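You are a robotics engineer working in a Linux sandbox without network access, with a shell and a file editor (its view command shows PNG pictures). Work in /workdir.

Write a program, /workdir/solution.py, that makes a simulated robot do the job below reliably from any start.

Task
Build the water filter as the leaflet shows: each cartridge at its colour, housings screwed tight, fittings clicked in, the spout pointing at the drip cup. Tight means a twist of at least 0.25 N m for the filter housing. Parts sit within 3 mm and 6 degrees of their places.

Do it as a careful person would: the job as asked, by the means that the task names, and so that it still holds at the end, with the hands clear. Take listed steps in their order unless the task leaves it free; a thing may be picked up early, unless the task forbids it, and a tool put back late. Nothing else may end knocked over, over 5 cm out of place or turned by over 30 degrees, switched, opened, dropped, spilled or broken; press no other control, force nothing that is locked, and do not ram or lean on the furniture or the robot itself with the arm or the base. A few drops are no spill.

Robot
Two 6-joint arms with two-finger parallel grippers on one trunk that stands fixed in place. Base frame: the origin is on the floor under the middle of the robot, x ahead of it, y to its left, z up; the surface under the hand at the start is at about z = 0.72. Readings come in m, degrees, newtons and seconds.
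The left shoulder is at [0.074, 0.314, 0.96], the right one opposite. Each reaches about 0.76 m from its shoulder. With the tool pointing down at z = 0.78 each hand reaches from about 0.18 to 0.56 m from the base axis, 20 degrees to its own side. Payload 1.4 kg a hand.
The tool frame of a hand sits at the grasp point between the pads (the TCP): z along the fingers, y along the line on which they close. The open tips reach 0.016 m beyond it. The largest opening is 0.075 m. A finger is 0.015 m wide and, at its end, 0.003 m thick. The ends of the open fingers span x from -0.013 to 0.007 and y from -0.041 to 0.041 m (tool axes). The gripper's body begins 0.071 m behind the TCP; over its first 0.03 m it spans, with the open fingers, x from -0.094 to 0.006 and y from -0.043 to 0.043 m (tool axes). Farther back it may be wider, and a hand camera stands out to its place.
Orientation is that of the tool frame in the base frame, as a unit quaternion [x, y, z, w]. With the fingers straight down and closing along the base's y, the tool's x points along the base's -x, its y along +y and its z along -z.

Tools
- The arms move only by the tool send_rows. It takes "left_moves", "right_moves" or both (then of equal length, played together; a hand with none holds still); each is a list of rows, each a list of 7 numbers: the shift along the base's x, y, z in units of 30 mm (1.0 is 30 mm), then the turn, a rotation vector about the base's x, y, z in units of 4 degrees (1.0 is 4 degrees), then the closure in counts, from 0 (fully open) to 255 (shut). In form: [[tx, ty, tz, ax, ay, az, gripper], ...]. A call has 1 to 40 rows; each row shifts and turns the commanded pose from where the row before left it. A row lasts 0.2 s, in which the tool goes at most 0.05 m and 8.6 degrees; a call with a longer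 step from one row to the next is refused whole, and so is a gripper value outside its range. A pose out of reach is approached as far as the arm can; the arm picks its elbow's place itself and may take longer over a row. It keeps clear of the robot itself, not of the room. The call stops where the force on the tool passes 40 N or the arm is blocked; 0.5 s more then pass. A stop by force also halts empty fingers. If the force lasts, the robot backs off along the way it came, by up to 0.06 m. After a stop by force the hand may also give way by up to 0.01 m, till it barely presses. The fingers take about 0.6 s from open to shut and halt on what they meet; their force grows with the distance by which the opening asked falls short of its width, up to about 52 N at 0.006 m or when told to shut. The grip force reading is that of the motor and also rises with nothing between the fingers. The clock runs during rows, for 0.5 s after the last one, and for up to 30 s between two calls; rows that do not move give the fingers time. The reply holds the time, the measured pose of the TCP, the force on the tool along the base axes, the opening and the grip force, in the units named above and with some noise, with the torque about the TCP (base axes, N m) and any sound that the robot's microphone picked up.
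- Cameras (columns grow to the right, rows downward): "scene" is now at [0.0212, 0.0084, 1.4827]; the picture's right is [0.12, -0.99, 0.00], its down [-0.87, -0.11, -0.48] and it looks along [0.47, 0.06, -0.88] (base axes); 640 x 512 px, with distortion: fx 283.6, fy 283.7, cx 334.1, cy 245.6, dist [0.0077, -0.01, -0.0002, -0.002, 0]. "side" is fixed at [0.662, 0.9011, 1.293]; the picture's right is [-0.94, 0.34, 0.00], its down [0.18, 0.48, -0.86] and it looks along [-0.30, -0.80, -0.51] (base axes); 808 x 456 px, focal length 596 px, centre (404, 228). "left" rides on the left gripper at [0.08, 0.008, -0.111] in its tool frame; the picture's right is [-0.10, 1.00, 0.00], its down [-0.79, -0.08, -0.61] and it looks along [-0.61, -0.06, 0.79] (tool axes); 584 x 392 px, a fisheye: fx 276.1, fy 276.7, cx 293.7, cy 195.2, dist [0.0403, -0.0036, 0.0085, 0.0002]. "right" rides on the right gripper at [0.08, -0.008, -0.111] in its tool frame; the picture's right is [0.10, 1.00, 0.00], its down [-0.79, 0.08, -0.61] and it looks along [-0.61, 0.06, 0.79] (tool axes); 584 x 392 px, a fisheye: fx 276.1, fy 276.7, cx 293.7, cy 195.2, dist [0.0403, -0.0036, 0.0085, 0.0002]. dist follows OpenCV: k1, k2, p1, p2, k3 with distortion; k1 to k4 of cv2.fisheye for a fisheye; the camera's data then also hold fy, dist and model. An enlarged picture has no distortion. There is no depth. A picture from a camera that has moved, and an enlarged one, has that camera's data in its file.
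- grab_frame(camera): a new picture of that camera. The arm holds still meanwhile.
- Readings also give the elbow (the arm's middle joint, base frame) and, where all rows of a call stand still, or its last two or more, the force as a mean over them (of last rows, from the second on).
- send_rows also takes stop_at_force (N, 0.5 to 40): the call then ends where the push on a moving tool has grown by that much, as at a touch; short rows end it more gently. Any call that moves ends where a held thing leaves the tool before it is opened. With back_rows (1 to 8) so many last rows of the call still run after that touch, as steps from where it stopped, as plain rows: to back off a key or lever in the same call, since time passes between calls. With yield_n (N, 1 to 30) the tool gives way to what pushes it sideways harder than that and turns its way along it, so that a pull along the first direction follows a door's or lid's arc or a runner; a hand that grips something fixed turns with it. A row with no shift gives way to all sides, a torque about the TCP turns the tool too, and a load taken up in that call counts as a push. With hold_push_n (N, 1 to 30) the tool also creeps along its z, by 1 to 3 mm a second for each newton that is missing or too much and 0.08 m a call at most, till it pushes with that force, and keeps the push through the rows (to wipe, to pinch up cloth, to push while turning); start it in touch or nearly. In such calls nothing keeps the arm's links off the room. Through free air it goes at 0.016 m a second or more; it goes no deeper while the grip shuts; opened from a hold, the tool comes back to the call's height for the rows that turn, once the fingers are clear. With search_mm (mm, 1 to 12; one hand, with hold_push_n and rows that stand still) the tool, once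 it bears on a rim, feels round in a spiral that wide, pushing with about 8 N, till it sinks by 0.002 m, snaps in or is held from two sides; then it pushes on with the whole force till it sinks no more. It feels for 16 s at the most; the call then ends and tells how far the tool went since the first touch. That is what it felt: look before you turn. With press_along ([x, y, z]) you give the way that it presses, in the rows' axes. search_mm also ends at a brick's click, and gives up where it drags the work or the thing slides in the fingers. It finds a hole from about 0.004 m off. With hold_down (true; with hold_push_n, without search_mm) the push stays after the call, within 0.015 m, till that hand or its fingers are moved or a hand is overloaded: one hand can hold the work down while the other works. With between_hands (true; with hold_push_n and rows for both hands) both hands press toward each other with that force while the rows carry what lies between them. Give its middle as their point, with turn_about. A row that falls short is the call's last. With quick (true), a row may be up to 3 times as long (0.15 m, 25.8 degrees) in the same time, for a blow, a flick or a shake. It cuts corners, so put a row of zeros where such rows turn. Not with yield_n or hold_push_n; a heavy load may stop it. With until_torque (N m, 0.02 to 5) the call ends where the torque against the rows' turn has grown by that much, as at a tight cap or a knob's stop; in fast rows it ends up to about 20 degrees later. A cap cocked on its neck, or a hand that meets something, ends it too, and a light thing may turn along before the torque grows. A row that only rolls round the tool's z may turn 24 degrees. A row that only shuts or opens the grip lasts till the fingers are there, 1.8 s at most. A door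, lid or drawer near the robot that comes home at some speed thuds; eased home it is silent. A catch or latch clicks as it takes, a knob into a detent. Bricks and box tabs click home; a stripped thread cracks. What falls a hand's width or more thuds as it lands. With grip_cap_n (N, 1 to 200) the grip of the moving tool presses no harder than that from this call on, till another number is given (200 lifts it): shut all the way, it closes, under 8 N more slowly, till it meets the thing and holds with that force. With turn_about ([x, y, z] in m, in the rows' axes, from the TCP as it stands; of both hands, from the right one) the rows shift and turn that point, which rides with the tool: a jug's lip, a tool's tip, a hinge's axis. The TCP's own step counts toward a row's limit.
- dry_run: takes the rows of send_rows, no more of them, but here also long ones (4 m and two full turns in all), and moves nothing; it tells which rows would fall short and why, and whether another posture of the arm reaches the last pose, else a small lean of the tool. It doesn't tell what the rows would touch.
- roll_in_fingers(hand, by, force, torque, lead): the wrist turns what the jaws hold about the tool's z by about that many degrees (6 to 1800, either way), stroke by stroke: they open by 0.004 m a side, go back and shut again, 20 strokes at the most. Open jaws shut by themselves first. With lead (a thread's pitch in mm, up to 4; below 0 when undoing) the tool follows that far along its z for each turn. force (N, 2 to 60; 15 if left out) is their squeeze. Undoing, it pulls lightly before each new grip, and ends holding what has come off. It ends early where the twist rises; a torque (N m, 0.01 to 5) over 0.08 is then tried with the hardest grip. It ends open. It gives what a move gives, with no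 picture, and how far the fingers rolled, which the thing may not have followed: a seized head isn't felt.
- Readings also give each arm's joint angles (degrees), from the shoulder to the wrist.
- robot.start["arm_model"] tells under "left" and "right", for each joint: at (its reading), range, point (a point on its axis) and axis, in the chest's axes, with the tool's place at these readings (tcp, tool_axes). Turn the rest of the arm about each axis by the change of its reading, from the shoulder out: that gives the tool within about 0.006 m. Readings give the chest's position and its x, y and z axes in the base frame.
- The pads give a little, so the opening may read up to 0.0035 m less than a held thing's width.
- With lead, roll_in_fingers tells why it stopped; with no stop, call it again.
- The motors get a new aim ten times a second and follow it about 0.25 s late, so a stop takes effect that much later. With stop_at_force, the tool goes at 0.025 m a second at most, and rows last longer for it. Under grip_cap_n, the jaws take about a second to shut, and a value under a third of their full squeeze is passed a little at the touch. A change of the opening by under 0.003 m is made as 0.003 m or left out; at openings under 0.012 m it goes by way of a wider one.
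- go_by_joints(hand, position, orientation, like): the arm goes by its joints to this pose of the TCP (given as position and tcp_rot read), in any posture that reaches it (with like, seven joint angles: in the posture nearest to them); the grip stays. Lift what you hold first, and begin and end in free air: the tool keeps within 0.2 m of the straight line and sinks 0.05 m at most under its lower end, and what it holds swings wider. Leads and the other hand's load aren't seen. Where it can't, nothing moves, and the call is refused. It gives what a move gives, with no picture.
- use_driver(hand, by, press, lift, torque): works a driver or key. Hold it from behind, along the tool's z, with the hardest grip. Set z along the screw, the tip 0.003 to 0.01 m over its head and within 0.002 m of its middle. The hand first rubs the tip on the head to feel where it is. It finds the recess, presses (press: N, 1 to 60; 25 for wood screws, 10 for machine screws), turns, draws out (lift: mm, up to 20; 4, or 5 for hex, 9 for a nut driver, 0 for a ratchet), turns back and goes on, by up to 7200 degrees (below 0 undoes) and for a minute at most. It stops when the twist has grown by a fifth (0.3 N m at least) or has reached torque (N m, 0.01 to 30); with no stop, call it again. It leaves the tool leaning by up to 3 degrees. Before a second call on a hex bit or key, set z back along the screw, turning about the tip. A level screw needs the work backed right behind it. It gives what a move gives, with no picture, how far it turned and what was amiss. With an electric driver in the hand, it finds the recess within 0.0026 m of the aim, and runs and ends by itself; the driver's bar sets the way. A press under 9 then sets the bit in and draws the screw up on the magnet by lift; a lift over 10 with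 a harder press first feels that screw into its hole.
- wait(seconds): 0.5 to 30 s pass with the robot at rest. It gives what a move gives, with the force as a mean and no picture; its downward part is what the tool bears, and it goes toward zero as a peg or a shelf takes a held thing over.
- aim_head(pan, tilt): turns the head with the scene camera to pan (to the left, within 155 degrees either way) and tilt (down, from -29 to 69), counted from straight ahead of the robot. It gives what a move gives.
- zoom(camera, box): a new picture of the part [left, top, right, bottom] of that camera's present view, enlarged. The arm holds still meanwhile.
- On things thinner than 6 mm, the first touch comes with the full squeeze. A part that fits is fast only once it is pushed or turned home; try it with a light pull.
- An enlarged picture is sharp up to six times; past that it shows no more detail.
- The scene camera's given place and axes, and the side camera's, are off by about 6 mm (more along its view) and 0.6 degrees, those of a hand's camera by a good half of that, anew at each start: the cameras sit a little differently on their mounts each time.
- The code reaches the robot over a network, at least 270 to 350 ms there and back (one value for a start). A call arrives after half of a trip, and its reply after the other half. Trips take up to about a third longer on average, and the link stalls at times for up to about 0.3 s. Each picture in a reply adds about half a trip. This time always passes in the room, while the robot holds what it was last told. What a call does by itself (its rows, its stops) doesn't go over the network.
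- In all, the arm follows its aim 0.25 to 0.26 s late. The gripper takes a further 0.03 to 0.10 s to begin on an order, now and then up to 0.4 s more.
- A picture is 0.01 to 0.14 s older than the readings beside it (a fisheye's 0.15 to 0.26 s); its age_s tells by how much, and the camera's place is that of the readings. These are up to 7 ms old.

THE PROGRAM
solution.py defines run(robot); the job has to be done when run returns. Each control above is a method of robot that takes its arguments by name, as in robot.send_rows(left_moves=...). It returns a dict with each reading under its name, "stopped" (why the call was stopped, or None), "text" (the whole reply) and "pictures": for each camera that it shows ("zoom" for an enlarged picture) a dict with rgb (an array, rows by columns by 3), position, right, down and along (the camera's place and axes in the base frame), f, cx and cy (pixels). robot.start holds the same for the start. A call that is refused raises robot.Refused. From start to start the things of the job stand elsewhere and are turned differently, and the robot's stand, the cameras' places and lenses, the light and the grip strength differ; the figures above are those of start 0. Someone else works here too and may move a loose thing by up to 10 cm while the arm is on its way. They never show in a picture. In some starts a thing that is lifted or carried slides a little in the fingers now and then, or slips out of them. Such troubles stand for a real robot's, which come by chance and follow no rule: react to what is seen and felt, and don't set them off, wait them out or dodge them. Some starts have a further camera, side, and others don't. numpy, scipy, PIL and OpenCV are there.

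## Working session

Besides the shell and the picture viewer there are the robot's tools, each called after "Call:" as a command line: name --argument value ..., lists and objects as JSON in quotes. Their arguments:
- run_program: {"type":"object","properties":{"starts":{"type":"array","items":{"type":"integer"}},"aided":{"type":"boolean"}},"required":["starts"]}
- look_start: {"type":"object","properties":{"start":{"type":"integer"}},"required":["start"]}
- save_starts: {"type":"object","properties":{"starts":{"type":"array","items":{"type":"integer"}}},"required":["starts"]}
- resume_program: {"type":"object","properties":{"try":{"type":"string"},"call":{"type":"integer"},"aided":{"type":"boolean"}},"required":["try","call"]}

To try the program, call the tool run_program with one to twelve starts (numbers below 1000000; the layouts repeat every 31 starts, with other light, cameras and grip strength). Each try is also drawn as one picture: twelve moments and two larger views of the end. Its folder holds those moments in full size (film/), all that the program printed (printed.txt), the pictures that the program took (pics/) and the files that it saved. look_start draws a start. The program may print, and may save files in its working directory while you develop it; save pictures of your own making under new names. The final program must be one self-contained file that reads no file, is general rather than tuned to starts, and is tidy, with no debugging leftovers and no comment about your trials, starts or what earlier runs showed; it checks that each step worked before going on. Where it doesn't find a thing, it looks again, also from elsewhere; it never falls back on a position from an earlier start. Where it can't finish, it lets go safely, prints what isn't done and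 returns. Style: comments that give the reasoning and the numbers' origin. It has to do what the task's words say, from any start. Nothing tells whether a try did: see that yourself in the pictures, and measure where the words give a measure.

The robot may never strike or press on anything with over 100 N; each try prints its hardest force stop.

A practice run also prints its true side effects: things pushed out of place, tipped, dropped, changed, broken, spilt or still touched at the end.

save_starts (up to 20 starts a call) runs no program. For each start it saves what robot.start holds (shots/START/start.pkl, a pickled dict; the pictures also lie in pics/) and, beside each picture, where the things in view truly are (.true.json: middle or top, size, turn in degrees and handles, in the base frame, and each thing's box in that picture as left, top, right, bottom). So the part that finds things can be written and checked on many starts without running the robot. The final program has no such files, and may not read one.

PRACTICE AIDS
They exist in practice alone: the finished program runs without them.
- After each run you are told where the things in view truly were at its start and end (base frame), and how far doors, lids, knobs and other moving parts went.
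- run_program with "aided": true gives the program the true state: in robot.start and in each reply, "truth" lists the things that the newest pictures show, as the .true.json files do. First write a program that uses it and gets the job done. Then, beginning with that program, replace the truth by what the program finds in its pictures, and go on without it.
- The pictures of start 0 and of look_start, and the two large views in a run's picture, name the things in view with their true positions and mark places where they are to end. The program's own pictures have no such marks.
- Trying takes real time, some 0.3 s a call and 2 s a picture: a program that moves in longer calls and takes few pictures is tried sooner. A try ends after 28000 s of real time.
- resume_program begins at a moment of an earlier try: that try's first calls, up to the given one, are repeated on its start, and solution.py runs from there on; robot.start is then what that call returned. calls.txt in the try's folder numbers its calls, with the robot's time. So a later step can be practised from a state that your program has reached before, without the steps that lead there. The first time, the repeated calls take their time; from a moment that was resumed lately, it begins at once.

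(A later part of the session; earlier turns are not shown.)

Call:
run_program --starts '[32,34,36,70,104,45,46,110,49,81,52,53]'

```text
start 32: the program ran to its end; ended at 1787 s after 770 calls; force stops 0; side effects: none; picture: runs/048_start32/film.png
truly, at the start (base frame, m): water filter base middle [0.418, 0.067, 0.75], turned -96.0 degrees; seal ring middle [0.215, 0.198, 0.734], turned -92.0 degrees; sediment cartridge middle [0.262, 0.275, 0.777], turned -156.0 degrees; spacer disc middle [0.254, -0.339, 0.725], turned 115.0 degrees; seal ring middle [0.212, 0.11, 0.734], turned -92.0 degrees; carbon cartridge middle [0.425, 0.289, 0.777], turned -6.0 degrees; spacer disc middle [0.517, -0.28, 0.725], turned -169.0 degrees; seal ring middle [0.21, 0.022, 0.734], turned -92.0 degrees; ceramic cartridge middle [0.605, 0.36, 0.777], turned -22.0 degrees; spacer disc middle [0.26, -0.259, 0.725], turned -177.0 degrees; drip cup middle [0.263, -0.082, 0.73], turned -63.0 degrees; drip grid middle [0.332, 0.346, 0.733], turned 8.0 degrees; filter housing middle [0.276, 0.451, 0.748], turned 134.0 degrees; filter housing middle [0.5, 0.264, 0.785], turned -84.0 degrees; filter housing middle [0.479, 0.426, 0.748], turned 38.0 degrees; inlet nipple middle [0.493, -0.258, 0.73], turned -42.0 degrees
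truly, at the end (base frame, m): water filter base middle [0.417, 0.068, 0.75], turned -95.0 degrees; seal ring middle [0.455, 0.153, 0.758], turned 132.0 degrees; sediment cartridge middle [0.455, 0.152, 0.813], turned -60.0 degrees; spacer disc middle [0.456, 0.153, 0.866], turned -99.0 degrees; seal ring middle [0.447, 0.065, 0.758], turned 145.0 degrees; carbon cartridge middle [0.447, 0.065, 0.813], turned -46.0 degrees; spacer disc middle [0.438, -0.022, 0.866], turned -154.0 degrees; seal ring middle [0.439, -0.022, 0.758], turned -146.0 degrees; ceramic cartridge middle [0.439, -0.022, 0.813], turned 13.0 degrees; spacer disc middle [0.447, 0.065, 0.866], turned 150.0 degrees; drip cup middle [0.371, 0.108, 0.744], turned 85.0 degrees; drip grid middle [0.371, 0.107, 0.751], turned -95.0 degrees; filter housing middle [0.455, 0.153, 0.825], turned 41.0 degrees; filter housing middle [0.439, -0.023, 0.825], turned -115.0 degrees; filter housing middle [0.447, 0.065, 0.825], turned -171.0 degrees; inlet nipple middle [0.378, 0.184, 0.764], turned -170.0 degrees
The water filter is built.
calls 770 troubles 4

start 34: the program ran to its end; ended at 1735 s after 723 calls; force stops 0; side effects: none; picture: runs/048_start34/film.png
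truly, at the start (base frame, m): water filter base middle [0.414, 0.078, 0.75], turned -88.0 degrees; seal ring middle [0.277, 0.137, 0.734], turned -93.0 degrees; sediment cartridge middle [0.216, 0.225, 0.777], turned -150.0 degrees; spacer disc middle [0.27, -0.328, 0.725], turned -170.0 degrees; seal ring middle [0.273, 0.049, 0.734], turned -93.0 degrees; carbon cartridge middle [0.381, 0.27, 0.777], turned -85.0 degrees; spacer disc middle [0.482, -0.107, 0.725], turned 1.0 degrees; seal ring middle [0.268, -0.039, 0.734], turned -93.0 degrees; ceramic cartridge middle [0.466, 0.266, 0.777], turned -45.0 degrees; spacer disc middle [0.499, -0.314, 0.725], turned -93.0 degrees; drip cup middle [0.232, -0.133, 0.73], turned -86.0 degrees; drip grid middle [0.251, 0.347, 0.733], turned 177.0 degrees; filter housing middle [0.276, 0.451, 0.748], turned 171.0 degrees; filter housing middle [0.417, 0.376, 0.748], turned -81.0 degrees; filter housing middle [0.556, 0.358, 0.748], turned -108.0 degrees; inlet nipple middle [0.345, -0.134, 0.73], turned 48.0 degrees
truly, at the end (base frame, m): water filter base middle [0.414, 0.078, 0.75], turned -88.0 degrees; seal ring middle [0.44, 0.167, 0.758], turned 151.0 degrees; sediment cartridge middle [0.441, 0.167, 0.813], turned 112.0 degrees; spacer disc middle [0.443, 0.079, 0.866], turned -49.0 degrees; seal ring middle [0.445, 0.079, 0.758], turned 132.0 degrees; carbon cartridge middle [0.443, 0.079, 0.813], turned -144.0 degrees; spacer disc middle [0.446, -0.009, 0.866], turned -43.0 degrees; seal ring middle [0.448, -0.009, 0.758], turned 42.0 degrees; ceramic cartridge middle [0.447, -0.008, 0.813], turned -132.0 degrees; spacer disc middle [0.44, 0.167, 0.866], turned -72.0 degrees; drip cup middle [0.363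, 0.114, 0.744], turned 92.0 degrees; drip grid middle [0.364, 0.113, 0.751], turned 92.0 degrees; filter housing middle [0.441, 0.167, 0.825], turned 125.0 degrees; filter housing middle [0.447, -0.009, 0.825], turned 177.0 degrees; filter housing middle [0.444, 0.079, 0.825], turned 166.0 degrees; inlet nipple middle [0.36, 0.188, 0.764], turned 139.0 degrees
The water filter is built.
calls 723 troubles 0

start 36: the program ran to its end; ended at 1889 s after 828 calls; force stops 0; side effects: none; picture: runs/048_start36/film.png
truly, at the start (base frame, m): water filter base middle [0.46, 0.01, 0.75], turned -90.0 degrees; seal ring middle [0.329, 0.106, 0.734], turned -93.0 degrees; sediment cartridge middle [0.426, 0.222, 0.777], turned 94.0 degrees; spacer disc middle [0.274, -0.305, 0.725], turned 110.0 degrees; seal ring middle [0.324, 0.018, 0.734], turned -93.0 degrees; carbon cartridge middle [0.499, 0.2, 0.777], turned 163.0 degrees; spacer disc middle [0.438, -0.182, 0.725], turned -57.0 degrees; seal ring middle [0.319, -0.07, 0.734], turned -93.0 degrees; ceramic cartridge middle [0.636, 0.279, 0.777], turned -122.0 degrees; spacer disc middle [0.541, -0.198, 0.725], turned -84.0 degrees; drip cup middle [0.303, -0.179, 0.73], turned -92.0 degrees; drip grid middle [0.28, 0.233, 0.733], turned -120.0 degrees; filter housing middle [0.322, 0.329, 0.748], turned 5.0 degrees; filter housing middle [0.531, 0.407, 0.748], turned -175.0 degrees; filter housing middle [0.511, 0.325, 0.785], turned -84.0 degrees; inlet nipple middle [0.375, -0.159, 0.73], turned 47.0 degrees
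truly, at the end (base frame, m): water filter base middle [0.459, 0.01, 0.75], turned -90.0 degrees; seal ring middle [0.49, 0.099, 0.758], turned 139.0 degrees; sediment cartridge middle [0.49, 0.097, 0.813], turned 62.0 degrees; spacer disc middle [0.49, 0.01, 0.866], turned -131.0 degrees; seal ring middle [0.489, -0.077, 0.758], turned -160.0 degrees; carbon cartridge middle [0.49, 0.01, 0.813], turned 121.0 degrees; spacer disc middle [0.489, -0.077, 0.866], turned 77.0 degrees; seal ring middle [0.489, 0.011, 0.758], turned -26.0 degrees; ceramic cartridge middle [0.489, -0.078, 0.813], turned -112.0 degrees; spacer disc middle [0.49, 0.097, 0.866], turned -139.0 degrees; drip cup middle [0.41, 0.046, 0.744], turned -90.0 degrees; drip grid middle [0.411, 0.045, 0.751], turned -90.0 degrees; filter housing middle [0.489, -0.078, 0.825], turned -177.0 degrees; filter housing middle [0.49, 0.098, 0.825], turned 124.0 degrees; filter housing middle [0.489, 0.01, 0.825], turned -70.0 degrees; inlet nipple middle [0.41, 0.122, 0.764], turned -164.0 degrees
The water filter is built.
calls 828 troubles 0

start 70: the program ran to its end; ended at 1749 s after 768 calls; force stops 0; side effects: none; picture: runs/048_start70/film.png
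truly, at the start (base frame, m): water filter base middle [0.436, 0.059, 0.75], turned -88.0 degrees; seal ring middle [0.268, 0.142, 0.734], turned -88.0 degrees; sediment cartridge middle [0.36, 0.269, 0.777], turned -107.0 degrees; spacer disc middle [0.382, -0.148, 0.725], turned -72.0 degrees; seal ring middle [0.271, 0.054, 0.734], turned -88.0 degrees; carbon cartridge middle [0.429, 0.239, 0.777], turned -93.0 degrees; spacer disc middle [0.304, -0.27, 0.725], turned 22.0 degrees; seal ring middle [0.274, -0.034, 0.734], turned -88.0 degrees; ceramic cartridge middle [0.511, 0.26, 0.777], turned -93.0 degrees; spacer disc middle [0.434, -0.341, 0.725], turned 92.0 degrees; drip cup middle [0.27, -0.133, 0.73], turned -79.0 degrees; drip grid middle [0.277, 0.326, 0.733], turned 176.0 degrees; filter housing middle [0.298, 0.434, 0.748], turned 124.0 degrees; filter housing middle [0.432, 0.404, 0.748], turned -94.0 degrees; filter housing middle [0.547, 0.396, 0.748], turned 69.0 degrees; inlet nipple middle [0.332, -0.034, 0.73], turned 157.0 degrees
truly, at the end (base frame, m): water filter base middle [0.436, 0.06, 0.75], turned -88.0 degrees; seal ring middle [0.47, -0.027, 0.758], turned -5.0 degrees; sediment cartridge middle [0.462, 0.148, 0.813], turned -145.0 degrees; spacer disc middle [0.469, -0.027, 0.866], turned 15.0 degrees; seal ring middle [0.463, 0.148, 0.758], turned -99.0 degrees; carbon cartridge middle [0.465, 0.061, 0.813], turned -127.0 degrees; spacer disc middle [0.465, 0.061, 0.866], turned 139.0 degrees; seal ring middle [0.466, 0.061, 0.758], turned 152.0 degrees; ceramic cartridge middle [0.469, -0.027, 0.813], turned -48.0 degrees; spacer disc middle [0.462, 0.149, 0.866], turned 146.0 degrees; drip cup middle [0.385, 0.095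, 0.744], turned -88.0 degrees; drip grid middle [0.386, 0.095, 0.751], turned 92.0 degrees; filter housing middle [0.469, -0.027, 0.825], turned 166.0 degrees; filter housing middle [0.466, 0.061, 0.825], turned 178.0 degrees; filter housing middle [0.462, 0.149, 0.825], turned 125.0 degrees; inlet nipple middle [0.382, 0.17, 0.764], turned -108.0 degrees
The water filter is built.
calls 768 troubles 2

start 104: the program ran to its end; ended at 1751 s after 740 calls; force stops 0; side effects: none; picture: runs/048_start104/film.png
truly, at the start (base frame, m): water filter base middle [0.463, 0.017, 0.75], turned -90.0 degrees; seal ring middle [0.321, 0.141, 0.734], turned -99.0 degrees; sediment cartridge middle [0.394, 0.23, 0.777], turned -38.0 degrees; spacer disc middle [0.405, -0.195, 0.725], turned -79.0 degrees; seal ring middle [0.306, 0.054, 0.734], turned -99.0 degrees; carbon cartridge middle [0.514, 0.249, 0.777], turned 21.0 degrees; spacer disc middle [0.508, -0.215, 0.725], turned -167.0 degrees; seal ring middle [0.292, -0.033, 0.734], turned -99.0 degrees; ceramic cartridge middle [0.584, 0.264, 0.777], turned 152.0 degrees; spacer disc middle [0.561, -0.304, 0.725], turned 168.0 degrees; drip cup middle [0.307, -0.162, 0.73], turned -92.0 degrees; drip grid middle [0.305, 0.255, 0.733], turned 178.0 degrees; filter housing middle [0.334, 0.381, 0.748], turned -158.0 degrees; filter housing middle [0.479, 0.38, 0.748], turned -130.0 degrees; filter housing middle [0.628, 0.362, 0.748], turned -40.0 degrees; inlet nipple middle [0.517, -0.303, 0.732], turned -120.0 degrees
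truly, at the end (base frame, m): water filter base middle [0.463, 0.017, 0.75], turned -90.0 degrees; seal ring middle [0.492, 0.106, 0.758], turned 153.0 degrees; sediment cartridge middle [0.492, 0.105, 0.813], turned -78.0 degrees; spacer disc middle [0.493, -0.07, 0.866], turned 78.0 degrees; seal ring middle [0.494, 0.017, 0.758], turned 138.0 degrees; carbon cartridge middle [0.492, 0.018, 0.813], turned 1.0 degrees; spacer disc middle [0.492, 0.017, 0.866], turned -97.0 degrees; seal ring middle [0.494, -0.07, 0.758], turned 52.0 degrees; ceramic cartridge middle [0.493, -0.07, 0.813], turned -178.0 degrees; spacer disc middle [0.492, 0.106, 0.866], turned 161.0 degrees; drip cup middle [0.413, 0.054, 0.744], turned -90.0 degrees; drip grid middle [0.413, 0.053, 0.751], turned -90.0 degrees; filter housing middle [0.493, -0.071, 0.825], turned -177.0 degrees; filter housing middle [0.493, 0.017, 0.825], turned 165.0 degrees; filter housing middle [0.493, 0.105, 0.825], turned 106.0 degrees; inlet nipple middle [0.413, 0.129, 0.764], turned -170.0 degrees
The water filter is built.
calls 740 troubles 0

start 45: the program ran to its end; ended at 1761 s after 740 calls; force stops 0; side effects: none; picture: runs/048_start45/film.png
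truly, at the start (base frame, m): water filter base middle [0.419, 0.07, 0.75], turned -93.0 degrees; seal ring middle [0.263, 0.152, 0.734], turned -89.0 degrees; sediment cartridge middle [0.279, 0.241, 0.777], turned -175.0 degrees; spacer disc middle [0.344, -0.345, 0.725], turned -50.0 degrees; seal ring middle [0.264, 0.064, 0.734], turned -89.0 degrees; carbon cartridge middle [0.341, 0.279, 0.777], turned -73.0 degrees; spacer disc middle [0.529, -0.249, 0.725], turned -142.0 degrees; seal ring middle [0.266, -0.024, 0.734], turned -89.0 degrees; ceramic cartridge middle [0.469, 0.254, 0.777], turned 18.0 degrees; spacer disc middle [0.338, -0.13, 0.725], turned -103.0 degrees; drip cup middle [0.225, -0.121, 0.73], turned -86.0 degrees; drip grid middle [0.225, 0.353, 0.733], turned -77.0 degrees; filter housing middle [0.321, 0.357, 0.785], turned -80.0 degrees; filter housing middle [0.438, 0.385, 0.748], turned 45.0 degrees; filter housing middle [0.652, 0.349, 0.748], turned -154.0 degrees; inlet nipple middle [0.249, -0.228, 0.73], turned 152.0 degrees
truly, at the end (base frame, m): water filter base middle [0.419, 0.071, 0.75], turned -93.0 degrees; seal ring middle [0.452, 0.158, 0.758], turned 146.0 degrees; sediment cartridge middle [0.452, 0.158, 0.813], turned 114.0 degrees; spacer disc middle [0.448, 0.07, 0.866], turned 59.0 degrees; seal ring middle [0.444, -0.018, 0.758], turned 114.0 degrees; carbon cartridge middle [0.448, 0.069, 0.813], turned -117.0 degrees; spacer disc middle [0.452, 0.158, 0.866], turned -42.0 degrees; seal ring middle [0.448, 0.07, 0.758], turned 179.0 degrees; ceramic cartridge middle [0.444, -0.019, 0.813], turned -86.0 degrees; spacer disc middle [0.444, -0.018, 0.866], turned -70.0 degrees; drip cup middle [0.371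, 0.11, 0.744], turned -93.0 degrees; drip grid middle [0.371, 0.109, 0.751], turned 88.0 degrees; filter housing middle [0.448, 0.07, 0.825], turned -149.0 degrees; filter housing middle [0.444, -0.018, 0.825], turned 171.0 degrees; filter housing middle [0.453, 0.158, 0.825], turned 64.0 degrees; inlet nipple middle [0.243, -0.224, 0.73], turned 145.0 degrees
Stopped: it can't be put there with this grip
Stopped: it can't be put there with this grip
Not done: knob, inlet nipple, spout
calls 740 troubles 21

start 46: the program ran to its end; ended at 2145 s after 907 calls; force stops 0; side effects: none; picture: runs/048_start46/film.png
truly, at the start (base frame, m): water filter base middle [0.485, 0.077, 0.75], turned -95.0 degrees; seal ring middle [0.301, 0.159, 0.734], turned -89.0 degrees; sediment cartridge middle [0.338, 0.234, 0.777], turned 100.0 degrees; spacer disc middle [0.281, -0.341, 0.725], turned -46.0 degrees; seal ring middle [0.302, 0.071, 0.734], turned -89.0 degrees; carbon cartridge middle [0.384, 0.308, 0.777], turned -140.0 degrees; spacer disc middle [0.501, -0.354, 0.725], turned -146.0 degrees; seal ring middle [0.303, -0.017, 0.734], turned -89.0 degrees; ceramic cartridge middle [0.56, 0.303, 0.777], turned 37.0 degrees; spacer disc middle [0.486, -0.114, 0.725], turned -87.0 degrees; drip cup middle [0.364, -0.135, 0.73], turned -3.0 degrees; drip grid middle [0.27, 0.343, 0.733], turned 150.0 degrees; filter housing middle [0.366, 0.425, 0.748], turned 80.0 degrees; filter housing middle [0.461, 0.39, 0.785], turned -100.0 degrees; filter housing middle [0.684, 0.355, 0.748], turned -58.0 degrees; inlet nipple middle [0.228, -0.038, 0.73], turned -152.0 degrees
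truly, at the end (base frame, m): water filter base middle [0.484, 0.077, 0.75], turned -94.0 degrees; seal ring middle [0.515, 0.075, 0.758], turned -4.0 degrees; sediment cartridge middle [0.521, 0.163, 0.813], turned 27.0 degrees; spacer disc middle [0.507, -0.013, 0.866], turned 84.0 degrees; seal ring middle [0.52, 0.163, 0.758], turned 146.0 degrees; carbon cartridge middle [0.514, 0.075, 0.813], turned -135.0 degrees; spacer disc middle [0.514, 0.075, 0.866], turned -96.0 degrees; seal ring middle [0.508, -0.012, 0.758], turned 45.0 degrees; ceramic cartridge middle [0.508, -0.013, 0.813], turned -29.0 degrees; spacer disc middle [0.52, 0.163, 0.866], turned -31.0 degrees; drip cup middle [0.437, 0.117, 0.744], turned 86.0 degrees; drip grid middle [0.438, 0.116, 0.751], turned 86.0 degrees; filter housing middle [0.514, 0.075, 0.825], turned -170.0 degrees; filter housing middle [0.508, -0.013, 0.825], turned -170.0 degrees; filter housing middle [0.521, 0.162, 0.825], turned 84.0 degrees; inlet nipple middle [0.443, 0.192, 0.764], turned 138.0 degrees
The water filter is built.
calls 907 troubles 3

start 110: the program ran to its end; ended at 1944 s after 815 calls; force stops 0; side effects: none; picture: runs/048_start110/film.png
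truly, at the start (base frame, m): water filter base middle [0.484, -0.049, 0.75], turned -95.0 degrees; seal ring middle [0.318, 0.08, 0.734], turned -97.0 degrees; sediment cartridge middle [0.372, 0.195, 0.777], turned 25.0 degrees; spacer disc middle [0.3, -0.276, 0.725], turned -115.0 degrees; seal ring middle [0.307, -0.007, 0.734], turned -97.0 degrees; carbon cartridge middle [0.558, 0.163, 0.777], turned 176.0 degrees; spacer disc middle [0.499, -0.378, 0.725], turned -89.0 degrees; seal ring middle [0.296, -0.095, 0.734], turned -97.0 degrees; ceramic cartridge middle [0.458, 0.201, 0.777], turned -162.0 degrees; spacer disc middle [0.28, -0.388, 0.725], turned 99.0 degrees; drip cup middle [0.283, -0.19, 0.73], turned -90.0 degrees; drip grid middle [0.289, 0.19, 0.733], turned -97.0 degrees; filter housing middle [0.33, 0.363, 0.748], turned 58.0 degrees; filter housing middle [0.452, 0.35, 0.785], turned -104.0 degrees; filter housing middle [0.648, 0.356, 0.748], turned 142.0 degrees; inlet nipple middle [0.294, -0.268, 0.74], turned 178.0 degrees
truly, at the end (base frame, m): water filter base middle [0.483, -0.049, 0.75], turned -95.0 degrees; seal ring middle [0.513, -0.051, 0.758], turned 54.0 degrees; sediment cartridge middle [0.521, 0.036, 0.813], turned 0.0 degrees; spacer disc middle [0.505, -0.139, 0.866], turned -150.0 degrees; seal ring middle [0.521, 0.036, 0.758], turned 133.0 degrees; carbon cartridge middle [0.513, -0.052, 0.813], turned 137.0 degrees; spacer disc middle [0.521, 0.036, 0.866], turned -85.0 degrees; seal ring middle [0.505, -0.139, 0.758], turned 35.0 degrees; ceramic cartridge middle [0.505, -0.139, 0.813], turned 113.0 degrees; spacer disc middle [0.513, -0.052, 0.866], turned 23.0 degrees; drip cup middle [0.437, -0.008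, 0.744], turned -95.0 degrees; drip grid middle [0.438, -0.009, 0.751], turned -95.0 degrees; filter housing middle [0.521, 0.036, 0.825], turned 110.0 degrees; filter housing middle [0.513, -0.052, 0.825], turned 175.0 degrees; filter housing middle [0.505, -0.139, 0.825], turned -179.0 degrees; inlet nipple middle [0.444, 0.067, 0.764], turned -125.0 degrees
The water filter is built.
calls 815 troubles 5

start 49: the program ran to its end; ended at 1766 s after 749 calls; force stops 0; side effects: none; picture: runs/048_start49/film.png
truly, at the start (base frame, m): water filter base middle [0.427, 0.036, 0.75], turned -87.0 degrees; seal ring middle [0.287, 0.095, 0.734], turned -92.0 degrees; sediment cartridge middle [0.352, 0.247, 0.777], turned -60.0 degrees; spacer disc middle [0.373, -0.378, 0.725], turned 53.0 degrees; seal ring middle [0.284, 0.007, 0.734], turned -92.0 degrees; carbon cartridge middle [0.472, 0.233, 0.777], turned -83.0 degrees; spacer disc middle [0.415, -0.172, 0.725], turned -83.0 degrees; seal ring middle [0.282, -0.081, 0.734], turned -92.0 degrees; ceramic cartridge middle [0.544, 0.246, 0.777], turned -135.0 degrees; spacer disc middle [0.525, -0.21, 0.725], turned -23.0 degrees; drip cup middle [0.306, -0.199, 0.73], turned 156.0 degrees; drip grid middle [0.265, 0.235, 0.733], turned -100.0 degrees; filter housing middle [0.31, 0.366, 0.748], turned 28.0 degrees; filter housing middle [0.443, 0.305, 0.785], turned -90.0 degrees; filter housing middle [0.476, 0.389, 0.748], turned 124.0 degrees; inlet nipple middle [0.501, -0.35, 0.73], turned 95.0 degrees
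truly, at the end (base frame, m): water filter base middle [0.427, 0.036, 0.75], turned -87.0 degrees; seal ring middle [0.452, 0.126, 0.758], turned 146.0 degrees; sediment cartridge middle [0.452, 0.126, 0.813], turned -126.0 degrees; spacer disc middle [0.452, 0.126, 0.866], turned 145.0 degrees; seal ring middle [0.457, 0.037, 0.758], turned -41.0 degrees; carbon cartridge middle [0.456, 0.038, 0.813], turned -111.0 degrees; spacer disc middle [0.461, -0.05, 0.866], turned -66.0 degrees; seal ring middle [0.462, -0.05, 0.758], turned 22.0 degrees; ceramic cartridge middle [0.461, -0.05, 0.813], turned -102.0 degrees; spacer disc middle [0.457, 0.038, 0.866], turned -80.0 degrees; drip cup middle [0.375, 0.07, 0.744], turned 93.0 degrees; drip grid middle [0.376, 0.07, 0.751], turned -87.0 degrees; filter housing middle [0.461, -0.05, 0.825], turned 178.0 degrees; filter housing middle [0.457, 0.038, 0.825], turned -63.0 degrees; filter housing middle [0.452, 0.126, 0.825], turned 116.0 degrees; inlet nipple middle [0.371, 0.146, 0.764], turned -162.0 degrees
The water filter is built.
calls 749 troubles 1

start 81: the program ran to its end; ended at 2065 s after 920 calls; force stops 0; side effects: none; picture: runs/048_start81/film.png
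truly, at the start (base frame, m): water filter base middle [0.439, 0.046, 0.75], turned -93.0 degrees; seal ring middle [0.282, 0.108, 0.734], turned -84.0 degrees; sediment cartridge middle [0.337, 0.242, 0.777], turned 95.0 degrees; spacer disc middle [0.241, -0.296, 0.725], turned 151.0 degrees; seal ring middle [0.291, 0.02, 0.734], turned -84.0 degrees; carbon cartridge middle [0.393, 0.26, 0.777], turned -90.0 degrees; spacer disc middle [0.358, -0.161, 0.725], turned -110.0 degrees; seal ring middle [0.299, -0.067, 0.734], turned -84.0 degrees; ceramic cartridge middle [0.49, 0.25, 0.777], turned 163.0 degrees; spacer disc middle [0.548, -0.283, 0.725], turned 48.0 degrees; drip cup middle [0.22, -0.167, 0.73], turned 35.0 degrees; drip grid middle [0.206, 0.324, 0.733], turned -13.0 degrees; filter housing middle [0.304, 0.324, 0.748], turned 65.0 degrees; filter housing middle [0.4, 0.325, 0.785], turned -89.0 degrees; filter housing middle [0.595, 0.371, 0.748], turned -50.0 degrees; inlet nipple middle [0.186, 0.004, 0.73], turned -127.0 degrees
truly, at the end (base frame, m): water filter base middle [0.439, 0.046, 0.75], turned -93.0 degrees; seal ring middle [0.473, 0.133, 0.758], turned 149.0 degrees; sediment cartridge middle [0.473, 0.133, 0.813], turned 11.0 degrees; spacer disc middle [0.464, -0.043, 0.866], turned 142.0 degrees; seal ring middle [0.469, 0.044, 0.758], turned 124.0 degrees; carbon cartridge middle [0.468, 0.045, 0.813], turned -63.0 degrees; spacer disc middle [0.468, 0.045, 0.866], turned -31.0 degrees; seal ring middle [0.464, -0.043, 0.758], turned 41.0 degrees; ceramic cartridge middle [0.464, -0.043, 0.813], turned 79.0 degrees; spacer disc middle [0.473, 0.133, 0.866], turned 62.0 degrees; drip cup middle [0.391, 0.085, 0.744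], turned -93.0 degrees; drip grid middle [0.392, 0.085, 0.751], turned -93.0 degrees; filter housing middle [0.464, -0.043, 0.825], turned -179.0 degrees; filter housing middle [0.469, 0.045, 0.825], turned -153.0 degrees; filter housing middle [0.473, 0.133, 0.825], turned 99.0 degrees; inlet nipple middle [0.395, 0.161, 0.764], turned 145.0 degrees
The water filter is built.
calls 920 troubles 2

start 52: the program ran to its end; ended at 1767 s after 752 calls; force stops 1, the hardest at 40 N; side effects: none; picture: runs/048_start52/film.png
truly, at the start (base frame, m): water filter base middle [0.459, -0.012, 0.75], turned -86.0 degrees; seal ring middle [0.316, 0.113, 0.734], turned -100.0 degrees; sediment cartridge middle [0.381, 0.21, 0.777], turned -169.0 degrees; spacer disc middle [0.422, -0.395, 0.725], turned 18.0 degrees; seal ring middle [0.301, 0.026, 0.734], turned -100.0 degrees; carbon cartridge middle [0.469, 0.175, 0.777], turned 178.0 degrees; spacer disc middle [0.299, -0.374, 0.725], turned 36.0 degrees; seal ring middle [0.286, -0.061, 0.734], turned -100.0 degrees; ceramic cartridge middle [0.524, 0.193, 0.777], turned -83.0 degrees; spacer disc middle [0.656, -0.269, 0.725], turned -6.0 degrees; drip cup middle [0.316, -0.168, 0.73], turned -86.0 degrees; drip grid middle [0.258, 0.209, 0.733], turned -85.0 degrees; filter housing middle [0.319, 0.269, 0.748], turned -90.0 degrees; filter housing middle [0.409, 0.363, 0.748], turned 135.0 degrees; filter housing middle [0.615, 0.315, 0.748], turned 8.0 degrees; inlet nipple middle [0.233, -0.228, 0.73], turned -103.0 degrees
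truly, at the end (base frame, m): water filter base middle [0.459, -0.012, 0.75], turned -86.0 degrees; seal ring middle [0.49, -0.01, 0.758], turned -26.0 degrees; sediment cartridge middle [0.484, 0.077, 0.813], turned 154.0 degrees; spacer disc middle [0.494, -0.099, 0.866], turned 34.0 degrees; seal ring middle [0.483, 0.078, 0.758], turned 148.0 degrees; carbon cartridge middle [0.489, -0.01, 0.813], turned 142.0 degrees; spacer disc middle [0.489, -0.011, 0.866], turned 159.0 degrees; seal ring middle [0.495, -0.098, 0.758], turned -169.0 degrees; ceramic cartridge middle [0.494, -0.099, 0.813], turned -39.0 degrees; spacer disc middle [0.483, 0.077, 0.866], turned -6.0 degrees; drip cup middle [0.406, 0.021, 0.744], turned -87.0 degrees; drip grid middle [0.407, 0.02, 0.751], turned -87.0 degrees; filter housing middle [0.495, -0.098, 0.825], turned 163.0 degrees; filter housing middle [0.489, -0.01, 0.825], turned -161.0 degrees; filter housing middle [0.484, 0.077, 0.825], turned 101.0 degrees; inlet nipple middle [0.402, 0.096, 0.764], turned -167.0 degrees
The water filter is built.
calls 752 troubles 1

start 53: the program ran to its end; ended at 1753 s after 743 calls; force stops 0; side effects: none; picture: runs/048_start53/film.png
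truly, at the start (base frame, m): water filter base middle [0.473, 0.02, 0.75], turned -81.0 degrees; seal ring middle [0.295, 0.103, 0.734], turned -89.0 degrees; sediment cartridge middle [0.433, 0.214, 0.777], turned -81.0 degrees; spacer disc middle [0.424, -0.174, 0.725], turned -103.0 degrees; seal ring middle [0.297, 0.015, 0.734], turned -89.0 degrees; carbon cartridge middle [0.442, 0.306, 0.777], turned 2.0 degrees; spacer disc middle [0.427, -0.384, 0.725], turned 126.0 degrees; seal ring middle [0.299, -0.072, 0.734], turned -89.0 degrees; ceramic cartridge middle [0.526, 0.211, 0.777], turned 172.0 degrees; spacer disc middle [0.615, -0.312, 0.725], turned 21.0 degrees; drip cup middle [0.274, -0.202, 0.73], turned -72.0 degrees; drip grid middle [0.254, 0.242, 0.733], turned -94.0 degrees; filter housing middle [0.336, 0.367, 0.748], turned -103.0 degrees; filter housing middle [0.473, 0.396, 0.748], turned 162.0 degrees; filter housing middle [0.633, 0.306, 0.748], turned -6.0 degrees; inlet nipple middle [0.463, -0.175, 0.73], turned -41.0 degrees
truly, at the end (base frame, m): water filter base middle [0.473, 0.02, 0.75], turned -81.0 degrees; seal ring middle [0.488, 0.111, 0.758], turned 151.0 degrees; sediment cartridge middle [0.489, 0.111, 0.813], turned -101.0 degrees; spacer disc middle [0.516, -0.063, 0.866], turned -10.0 degrees; seal ring middle [0.504, 0.024, 0.758], turned -18.0 degrees; carbon cartridge middle [0.502, 0.025, 0.813], turned -58.0 degrees; spacer disc middle [0.503, 0.024, 0.866], turned 152.0 degrees; seal ring middle [0.518, -0.062, 0.758], turned -171.0 degrees; ceramic cartridge middle [0.516, -0.062, 0.813], turned 71.0 degrees; spacer disc middle [0.488, 0.111, 0.866], turned 10.0 degrees; drip cup middle [0.418,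 0.047, 0.744], turned 99.0 degrees; drip grid middle [0.419, 0.047, 0.751], turned -81.0 degrees; filter housing middle [0.503, 0.024, 0.825], turned -123.0 degrees; filter housing middle [0.489, 0.111, 0.825], turned 102.0 degrees; filter housing middle [0.517, -0.063, 0.825], turned -167.0 degrees; inlet nipple middle [0.406, 0.122, 0.764], turned 149.0 degrees
The water filter is built.
calls 743 troubles 1
```

```bash
cd /workdir; for r in runs/048_start*; do echo "== $r"; awk '/CHECKPOINT/{c=$4" "$5" "$6} /TROUBLE/{print $1,"["c"]",$5,$6,$7,$8,$9,$10,$11,$12,$13,$14}' $r/notes.txt; done; cat n
```

```text
== runs/048_start104
== runs/048_start110
#262 [install spacer disc] it is not where it was    
#358 [install housing 88] stopped in row 9 (left hand): the held thing left
#726 [install knob 112] something is in the way     
#736 [install knob 112] seen from close by, that grip has no room 
#739 [install knob 112] seen from close by, that grip has no room 
== runs/048_start32
#367 [install housing 0] it is not where it was    
#369 [install housing 0] the pose is out of reach    
#578 [install drip cup] it does not sit as it should   
#679 [install inlet nipple] it does not click in     
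== runs/048_start34
== runs/048_start36
== runs/048_start45
#147 [install seal ring] stopped in row 6 (right hand): the held thing left
#519 [install housing -88] stopped in row 7 (left hand): the held thing left
#676 [install drip grid] stopped in row 8 (left hand): the held thing left
#719 [install inlet nipple] it can't be put there with this grip  
#720 [install inlet nipple] it can't be put there with this grip  
#721 [install inlet nipple] it can't be put there with this grip  
#722 [install inlet nipple] it can't be put there with this grip  
#723 [install inlet nipple] it can't be put there with this grip  
#724 [install inlet nipple] it can't be put there with this grip  
#725 [install inlet nipple] it can't be put there with this grip  
#726 [install inlet nipple] it can't be put there with this grip  
#727 [install inlet nipple] it can't be put there with this grip  
#728 [<lambda> cpu 142] it can't be put there with this grip  
#729 [<lambda> cpu 142] it can't be put there with this grip  
#730 [<lambda> cpu 142] it can't be put there with this grip  
#731 [<lambda> cpu 142] it can't be put there with this grip  
#732 [<lambda> cpu 142] it can't be put there with this grip  
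#733 [<lambda> cpu 142] it can't be put there with this grip  
#734 [<lambda> cpu 142] it can't be put there with this grip  
#735 [<lambda> cpu 142] it can't be put there with this grip  
#736 [<lambda> cpu 142] it can't be put there with this grip  
== runs/048_start46
#790 [install spout 45] it does not go in     
#819 [install spout 45] it does not go in     
#853 [install spout 45] it does not go in     
== runs/048_start49
#660 [install knob 112] something is in the way     
== runs/048_start52
#248 [install spacer disc] stopped in row 7 (right hand): the force on the
== runs/048_start53
#299 [install housing 88] stopped in row 9 (left hand): the held thing left
== runs/048_start70
#147 [install seal ring] stopped in row 16 (left hand): the held thing left
#635 [install drip grid] it is not where it was    
== runs/048_start81
#665 [install inlet nipple] the fingers did not close on it   
#763 [install inlet nipple] it is not where it was    
#!/bin/bash
# n RUN FROM TO [exclude-regex]
awk -F'[# ]' -v a=$2 -v b=$3 '$2>=a && $2<=b' runs/$1/notes.txt | grep -v -E " (find|among|${4:-zzzz}) " | python3 -c "
import sys,re
for l in sys.stdin:
    l=re.sub(r'; the commanded pose.*|\(the readings.*','',l.rstrip());l=re.sub(r' \d+s ',' ',l,count=1)
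    l=re.sub(r'\[[^\]]*\]',lambda m:'['+' '.join(('%.1f'%float(x)).replace('.0','').replace('-0','0') if abs(float(x))<.05 or abs(float(x))>=.95 and '.0' in '%.1f'%float(x) and 0 else ('%.1f'%float(x)).removesuffix('.0') for x in m[0][1:-1].split())+']' if re.fullmatch(r'[\[\]\d. e+-]*',m[0]) and 'PLAN' not in l else m[0],l)
    print(re.sub(r' sh [\d.]+','',l).replace(' sup ',' ')[:140])
"
```

View /workdir/runs/048_start45/film.png

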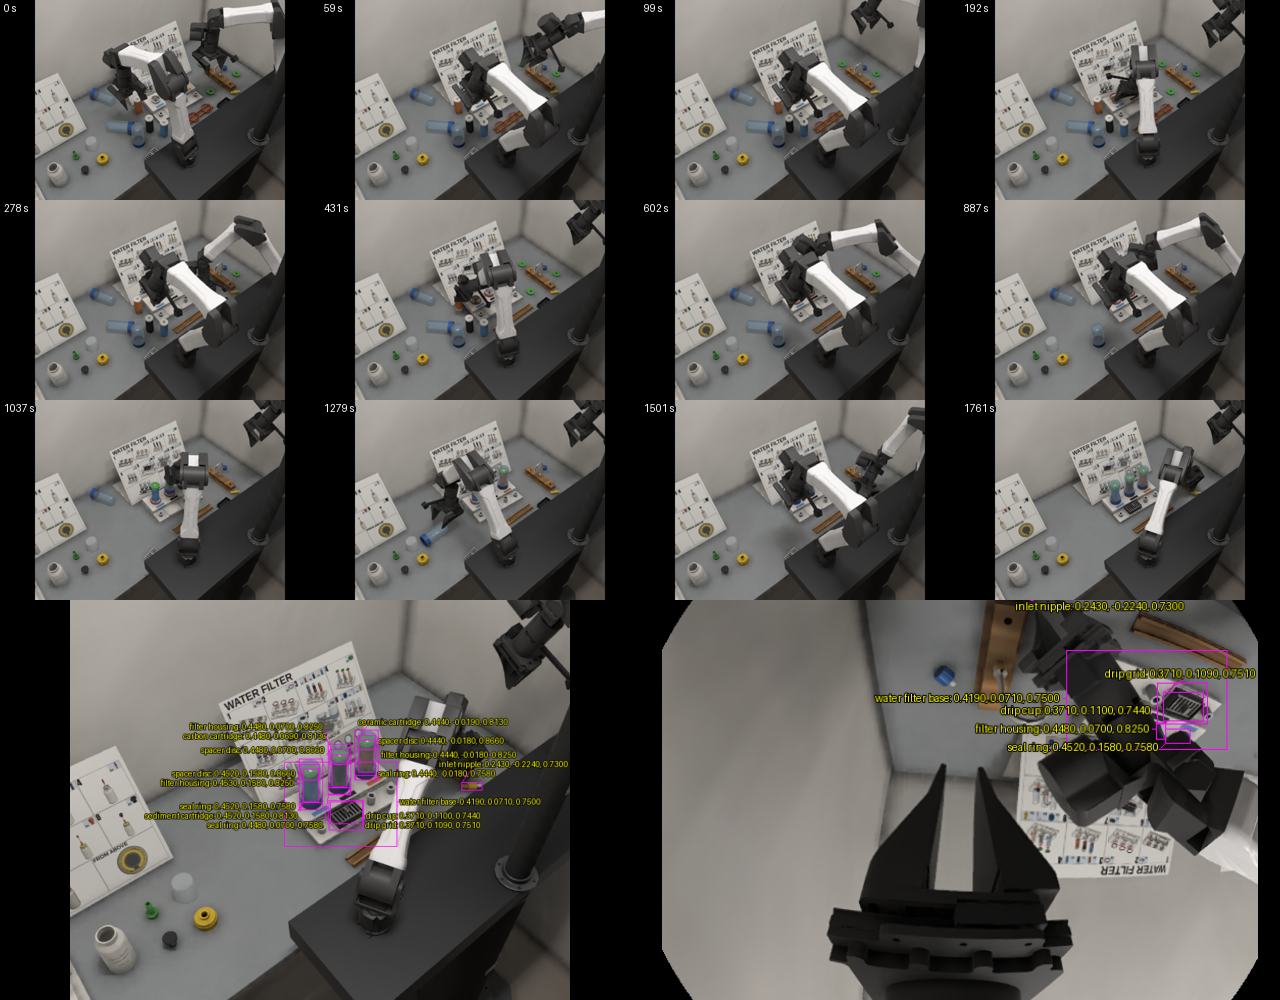

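```bash
cd /workdir && ./n 048_start45 700 722 | head -70; cat src/i_hands.py
```

```text
#700 at [0.7 0.2 5.9] [0.1 0] [0.3 0.1 -1.3]
#701 held 0.91 n 142 [-0.1 0.7 0.4 0.1 0.1 0]
#701 at [0 0 6.3] [0.2 0.1] [0.3 0.1 -1.3]
#702 at [1.8 1.2 0] [-0.1 -0.2] [-2.2 -0.4 0.6]
#705 base 0.90 n 126 [0.1 -0.2 0 -0.1 -0.1 -0.1]
#705 seated drip grid 0.95 166 [2 1.7 0] [0.3 0.2] 0.39
#705 CHECKPOINT install inlet nipple -112 cpu 133
#705 stops inlet nipple 132 6.09 52 133
#705 target False [0.3 0.4 0.7] 12 11
#705 PLAN inlet nipple 1.7 left 40 18
#709 loose 0.79 n 109 [0.8 1.6 1.9 -0.6 0.2 0] 0.83 [0.7]
#710 land [-2.1 -2.2 2.4]
#711 land [-1 2.7 -6.7]
#712 land [-0.3 -1 1.5]
#713 down [1.8 -2.4 1]
#714 down [0.8 0.1 3.1]
#715 down [-0.9 -2.9 1.5]
#716 down [-0.8 0.2 0.3]
#717 grip 11.9 44.3 [0.2 -1.8 2.7 -0.2 -0.1 0]
#719 held 0.69 n 26 [2.9 8.4 1.8 1 -0.6 -5.2]
#719 TROUBLE advance it can't be put there with this grip
#720 held 0.73 n 26 [0.3 0.6 0.1 0.1 0 -0.6]
#720 TROUBLE advance it can't be put there with this grip
#721 held 0.70 n 27 [0.5 0.9 0.1 0.3 -0.2 0]
#721 TROUBLE advance it can't be put there with this grip
#722 held 0.74 n 27 [0.1 0.1 0 0 0 0]
#722 TROUBLE advance it can't be put there with this grip
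from h_plan import *

# ----------------------------------------------------------------------------------------------
# Moving, looking, picking up and putting down
# ----------------------------------------------------------------------------------------------


def done(stopped):
    if stopped:
        raise Trouble(stopped)


def waiting_posture(arm):
    return arm.joints_for(pose(attitude(0, 25 * DEG), [0.25, 0.3 * SIDE[arm.hand], 1.03]))


def disc_round(point, radius):
    return point + radius * np.array([X, -X, Y, -Y])


class Hands:
    def __init__(self, robot):
        self.arms = {hand: Arm(robot, hand) for hand in SIDE}
        self.world = World()
        self.planner = Planner(self.world, self.arms.values())
        self.draw = np.random.default_rng(3)
        self.base = None
        self.active = None      # the arm that is not in its waiting posture
        self.source = None      # the pose and the holder that the held thing was taken from
        self.clear = 0.0        # the height to which its TCP must rise before it may go elsewhere

    # ---- moving

    def go(self, arm, q, speed=0.2):
        if self.active is not arm:
            if self.active:
                self.park(self.active)
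            arm.agree()
        self.active, self.clear = arm, 0.0
        legs = self.world.route(arm, q) if joint_room(q) > 0 else None
        if legs is None:
            note("noway", joint_room(q) / DEG, self.world.ease(arm, np.array([arm.q, q]), arm.opening).min(1), q / DEG, arm.q / DEG)
            raise Trouble("no free way")
        for leg in legs:
            done(arm.follow([leg], speed))

    def park(self, arm):
        self.go(arm, waiting_posture(arm))
        self.active = None

    def settle(self, arm, T, point, tolerance):
        """Lands at a pose in free air, until a point of the tool frame is where that pose puts it."""
        for landing in range(4):
            if landing == 3:
                arm.agree()
            done(arm.land(T))
            miss = apply(arm.tcp, point) - apply(T, point)
            note("land", miss / MM)
            if norm(miss * [1, 1, 0.6]) < tolerance:
                break
            if norm(miss) > 12 * MM:
                self.bump(arm)

    def bump(self, arm):
        """The arm is held up by something, so the loose things next to it may have been pushed."""
        centres = balls(arm, arm.q[None], arm.opening)[1][0]
        for thing in self.world.others(arm.held):
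            if thing.kind.grips and thing.loose and (self.world.distances(centres, [thing]) - RADII).min() < 12 * MM:
                thing.lost = True
                if thing.holder:
                    thing.holder.lost = True
        raise Trouble("something is in the way")

    def lift(self, arm, rise):
        way = Z if arm.held else upward(arm.tcp)
        while joint_room(arm.joints_for(shifted(arm.tcp, way * rise))) < 0 < rise:
            rise -= 5 * MM
        if rise > 0:
            done(arm.ease_to(shifted(arm.tcp, way * rise), 6 * MM))

    def hover(self, arm, T, rise, opening):
        """Goes to `rise` above a pose that lies among things, and sets the fingers for it."""
        self.go(arm, arm.joints_for(shifted(T, upward(T) * rise)))
        arm.width = opening - SPARE
        arm.grip(opening)
        self.clear = arm.tcp[2, 3]

    def rise_clear(self, arm):
        if self.clear:
            self.lift(arm, self.clear - arm.tcp[2, 3])
        self.clear = 0.0

    # ---- looking

    def shoot(self, arm, points):
        view = arm.shoot(points)
        if arm.held:
            arm.held.T = view.T @ inv(arm.mount) @ arm.in_hand
        return view

    def frame(self, arm, thing, *more):
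        """A picture that takes in a thing and more points."""
        if arm.held:
            arm.held.T = arm.tcp @ arm.in_hand
        return self.shoot(arm, np.vstack([thing.centre + 1.2 * (thing.corners - thing.centre), *more]))

    def viewpoints(self, arm, point, near, far, count):
        """Free postures, high over the table, from which the camera sees a point beside the fingers."""
        n, uniform = 4000, self.draw.uniform
        R = attitude(heading(point - waist(arm.hand)) + uniform(-80, 80, n) * DEG, uniform(-15, 50, n) * DEG,
                     uniform(-70, 70, n) * DEG)
        ray = unit(np.stack([uniform(-0.55, 0.55, n), uniform(-0.85, -0.28, n), np.ones(n)], 1))
        T = poses(R, point - np.einsum("nij,nj->ni", R, apply(arm.mount, ray * uniform(near, far, (n, 1)))))
        q = arm.joints_for(T[T[:, 2, 3] > 0.91])
        q = q[joint_room(q) > 6 * DEG][:3 * count]
        return q[self.world.ease(arm, q, arm.opening).min(1) > 3][:count] if len(q) else q

    def look_from_elsewhere(self, point, radius, near=0.22, far=0.36):
        """The arm and a picture of the surroundings of a point, from a new side."""
        arms = sorted(self.arms.values(), key=lambda a: norm(point - waist(a.hand)) - 0.15 * (a is self.active))
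        for arm in arms:
            for q in self.viewpoints(arm, point, near, far, 3)[:1]:
                self.go(arm, q)
                return arm, self.shoot(arm, disc_round(point, radius))
        raise Trouble("no place to look from")

    def locate(self, view, thing, cov, T=None):
        """Fits a thing in a view, leaving out the edges that other things hide."""
        cover([view], self.world.others(thing))
        T = thing.T if T is None else T
        found = fit(view, thing.shape, T, cov)
        for wider in (1.5, 2.5):
            if found.support < 0.7:
                found = max(found, fit(view, thing.shape, T, cov * wider ** 2), key=lambda f: f.support)
        return found

    def see_holder(self, arm, view, holder):
        """Places the base or the block, and what rides on it, as this hand sees it now. Returns a
        function that gives the covariance of that at any point."""
        place = holder.T[:3, 3]
        level = pose(spin(2, heading(holder.T[:3, 0])), [*place[:2], TABLE]) @ holder.kind.rests[0]
        found = self.locate(view, holder, arm.doubt(place) + spread([2 * MM, 2 * MM, MM], [0, 0, DEG]), level)
        note(holder.kind.name, found, holder.T)
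        if found.support < 0.4 and found.count > 60:
            holder.lost = True
            raise Trouble("the %s is not where it was" % holder.kind.name)
        if found.support > 0.4:
            self.world.move(holder, found.T)
        return lambda point: about(point, place) @ found.cov @ about(point, place).T

    def see_loose(self, arm, view, thing):
        """Places a thing that is not held as this hand sees it now. Returns how much too high it looks."""
        place = thing.T[:3, 3]
        if thing.kind is SPOUT and thing.holder:    # its mirror finish shows its turn, but not its place
            cov = self.see_holder(arm, view, thing.holder)(place) + spread(0.3 * MM, np.array([0.7, 0.7, 4]) * DEG)
        else:
            cov = arm.doubt(place) + about_centre(thing.shape, thing.T, [4, 4, 1], [1.5, 1.5, 4])
        found, *flipped = (self.locate(view, thing, cov, T) for T in both_ways(thing.kind, thing.T))
        note("loose", found, thing.T, colour_match(view, thing.shape, found.T), [round(f.support, 2) for f in flipped])
        if flipped and flipped[0].support > max(found.support + 0.1, 0.7):
            thing.T = rested(thing.kind, flipped[0].T)
            raise Trouble("it lies the other way round")
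        plain = found.support > 0.85 and found.count > 60       # then neither shade nor a long way counts
        score = found.support * colour_match(view, thing.shape, found.T) ** 0.5
        way = norm(apply(found.T, thing.shape.centre) - thing.centre)
        if not plain and (found.support < 0.45 or score < 0.38 or way > 16 * MM):
            thing.lost = True
            raise Trouble("it is not where it was")
        thing.T = rested(thing.kind, found.T)
        return apply(found.T, thing.shape.centre) - thing.centre

    def see_held(self, arm, fresh=False, bend=1):
        """Measures how the thing sits in the fingers. It is believed to have slid or tipped between the pads
        only where that suits the picture clearly better, unless it is freshly taken from a loose place.
        bend: by how many degrees it may have turned out of the plane of the pads."""
        thing, view = arm.held, self.frame(arm, arm.held)
        tcp = view.T @ inv(arm.mount)
        M = about(thing.T[:3, 3], apply(tcp, TIP)) @ np.kron(np.eye(2), tcp[:3, :3])
        cov = M @ spread(np.array([3, 0.7, 3]) * MM, np.array([bend, 4, 1]) * DEG) @ M.T
        found, steady = self.locate(view, thing, cov), self.locate(view, thing, cov / 25)
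        if steady.support > found.support + (0.05 if fresh and thing.kind is not SPOUT else -0.06):
            found = steady
        note("held", found, thing.T)
        slid = norm(apply(found.T @ inv(thing.T), apply(tcp, TIP)) - apply(tcp, TIP))
        if found.support < 0.4 and found.count > 15 or slid > (30 if found.support > 0.8 else 15) * MM:
            raise Trouble("it is not seen in the fingers")
        thing.T, arm.in_hand = found.T, inv(tcp) @ found.T

    # ---- picking up and putting down

    def pick(self, arm, thing, grip, turn, lift):
        relative = turn @ grip.T
        goal, opening = thing.T @ relative, min(grip.width + SPARE, OPEN)
        rise = rise_for(thing, thing.T, goal)
        self.hover(arm, goal, rise, opening)
        arm.width = grip.width
        offset = self.see_loose(arm, self.frame(arm, thing), thing)
        if not np.isfinite(self.world.stance_costs(arm, (thing.T @ relative)[None], opening, rise, True)[0]):
            raise Trouble("seen from close by, that grip has no room")
        goal = shifted(thing.T @ relative, offset)
        self.settle(arm, shifted(goal, upward(goal) * (rise - 10 * MM)), TIP, 2.5 * MM)
        for tolerance in np.array([1.6, 2.4, 3.2, 4, 4]) * MM:      # far out, each landing is a new draw
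            done(arm.ease_to(goal))
            miss = norm(apply(arm.tcp, TIP) - apply(goal, TIP))
            note("down", (apply(arm.tcp, TIP) - apply(goal, TIP)) / MM)
            if not tolerance < miss < 10 * MM:
                break
        if miss > 4 * MM:
            self.bump(arm)
        arm.grip(0, grip_cap_n=thing.kind.squeeze)
        note("grip", arm.opening / MM, arm.squeeze, difference(arm.tcp, goal))
        if not max(grip.width - 4 * MM, SHUT) < arm.opening < grip.width + 3 * MM:      # the pads give by 3.5 mm
            thing.lost = True
            raise Trouble("the fingers did not close on it")
        self.source = thing.T, thing.holder
        thing.T, thing.holder = shifted(thing.T, offset), None
        arm.hold(thing)
        self.lift(arm, lift)
        self.clear = 0.0
        self.see_held(arm, fresh=True)

    def turn_costs(self, arm, T, rise, tilt=np.eye(4)):
        """What it costs to put the held thing at pose T, for each of its turns. The tool may be wanted
        tilted from there."""
        thing, before = arm.held, arm.held.T
        arm.held, thing.T = None, T
        tcp = T @ thing.kind.turns @ inv(arm.in_hand) @ tilt
        costs = self.world.stance_costs(arm, tcp, min(arm.width + SPARE, OPEN), rise, True)
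        arm.held, thing.T = thing, before
        return costs

    def bring(self, arm, T, rise, tilt=np.eye(4)):
        """Carries the held thing to `rise` above pose T. Returns the turn about its z that suits best."""
        costs = self.turn_costs(arm, T, rise, tilt)
        if not np.isfinite(costs.min()):
            raise Trouble("it can't be put there with this grip")
        turn = arm.held.kind.turns[np.argmin(costs)]
        self.go(arm, arm.joints_for(shifted(T @ turn @ inv(arm.in_hand) @ tilt, Z * rise)), 0.15)
        self.clear = arm.tcp[2, 3]
        return turn

    def let_go(self, arm):
        thing = arm.held
        arm.hold(None)
        thing.T = arm.tcp @ arm.in_hand
        arm.grip(min(arm.width + SPARE, OPEN))
        self.lift(arm, rise_for(thing, thing.T, arm.tcp))
        self.clear = 0.0

    def put_down(self, arm, T):
        """Leaves the held thing on the table. The aim lies 2 mm deep, so that it surely touches; not so
        for a ring, where the fingertips would."""
        thing = arm.held
        T = T @ self.bring(arm, T, 35 * MM)
        self.see_held(arm)
        self.settle(arm, shifted(T @ inv(arm.in_hand), Z * 15 * MM), arm.in_hand[:3, 3], 4 * MM)
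        stopped = arm.ease_to(shifted(T @ inv(arm.in_hand), Z * (1 if thing.kind is RING else -2) * MM))
        done(stopped if not arm.held or (arm.tcp @ arm.in_hand - T)[2, 3] > 4 * MM else None)
        self.let_go(arm)
        thing.T = pose(T[:3, :3], [*thing.T[:2, 3], T[2, 3]])
        self.see_loose(arm, self.frame(arm, thing), thing)

    def put_aside(self, arm):
        """Leaves the held thing wherever there is room near by; failing that, where it came from."""
        thing = arm.held
        thing.T = arm.tcp @ arm.in_hand
        rests = self.planner.spare_rests(thing)
        costs = [self.turn_costs(arm, T, 35 * MM).min() + 3 * norm(T[:3, 3] - thing.T[:3, 3])
                 + 4 * self.planner.whim * self.draw.random() for T in rests]
        if np.isfinite(min(costs, default=np.inf)):
            self.put_down(arm, rests[int(np.argmin(costs))])
        else:
            self.put_down(arm, self.source[0])
            thing.holder = self.source[1]
```

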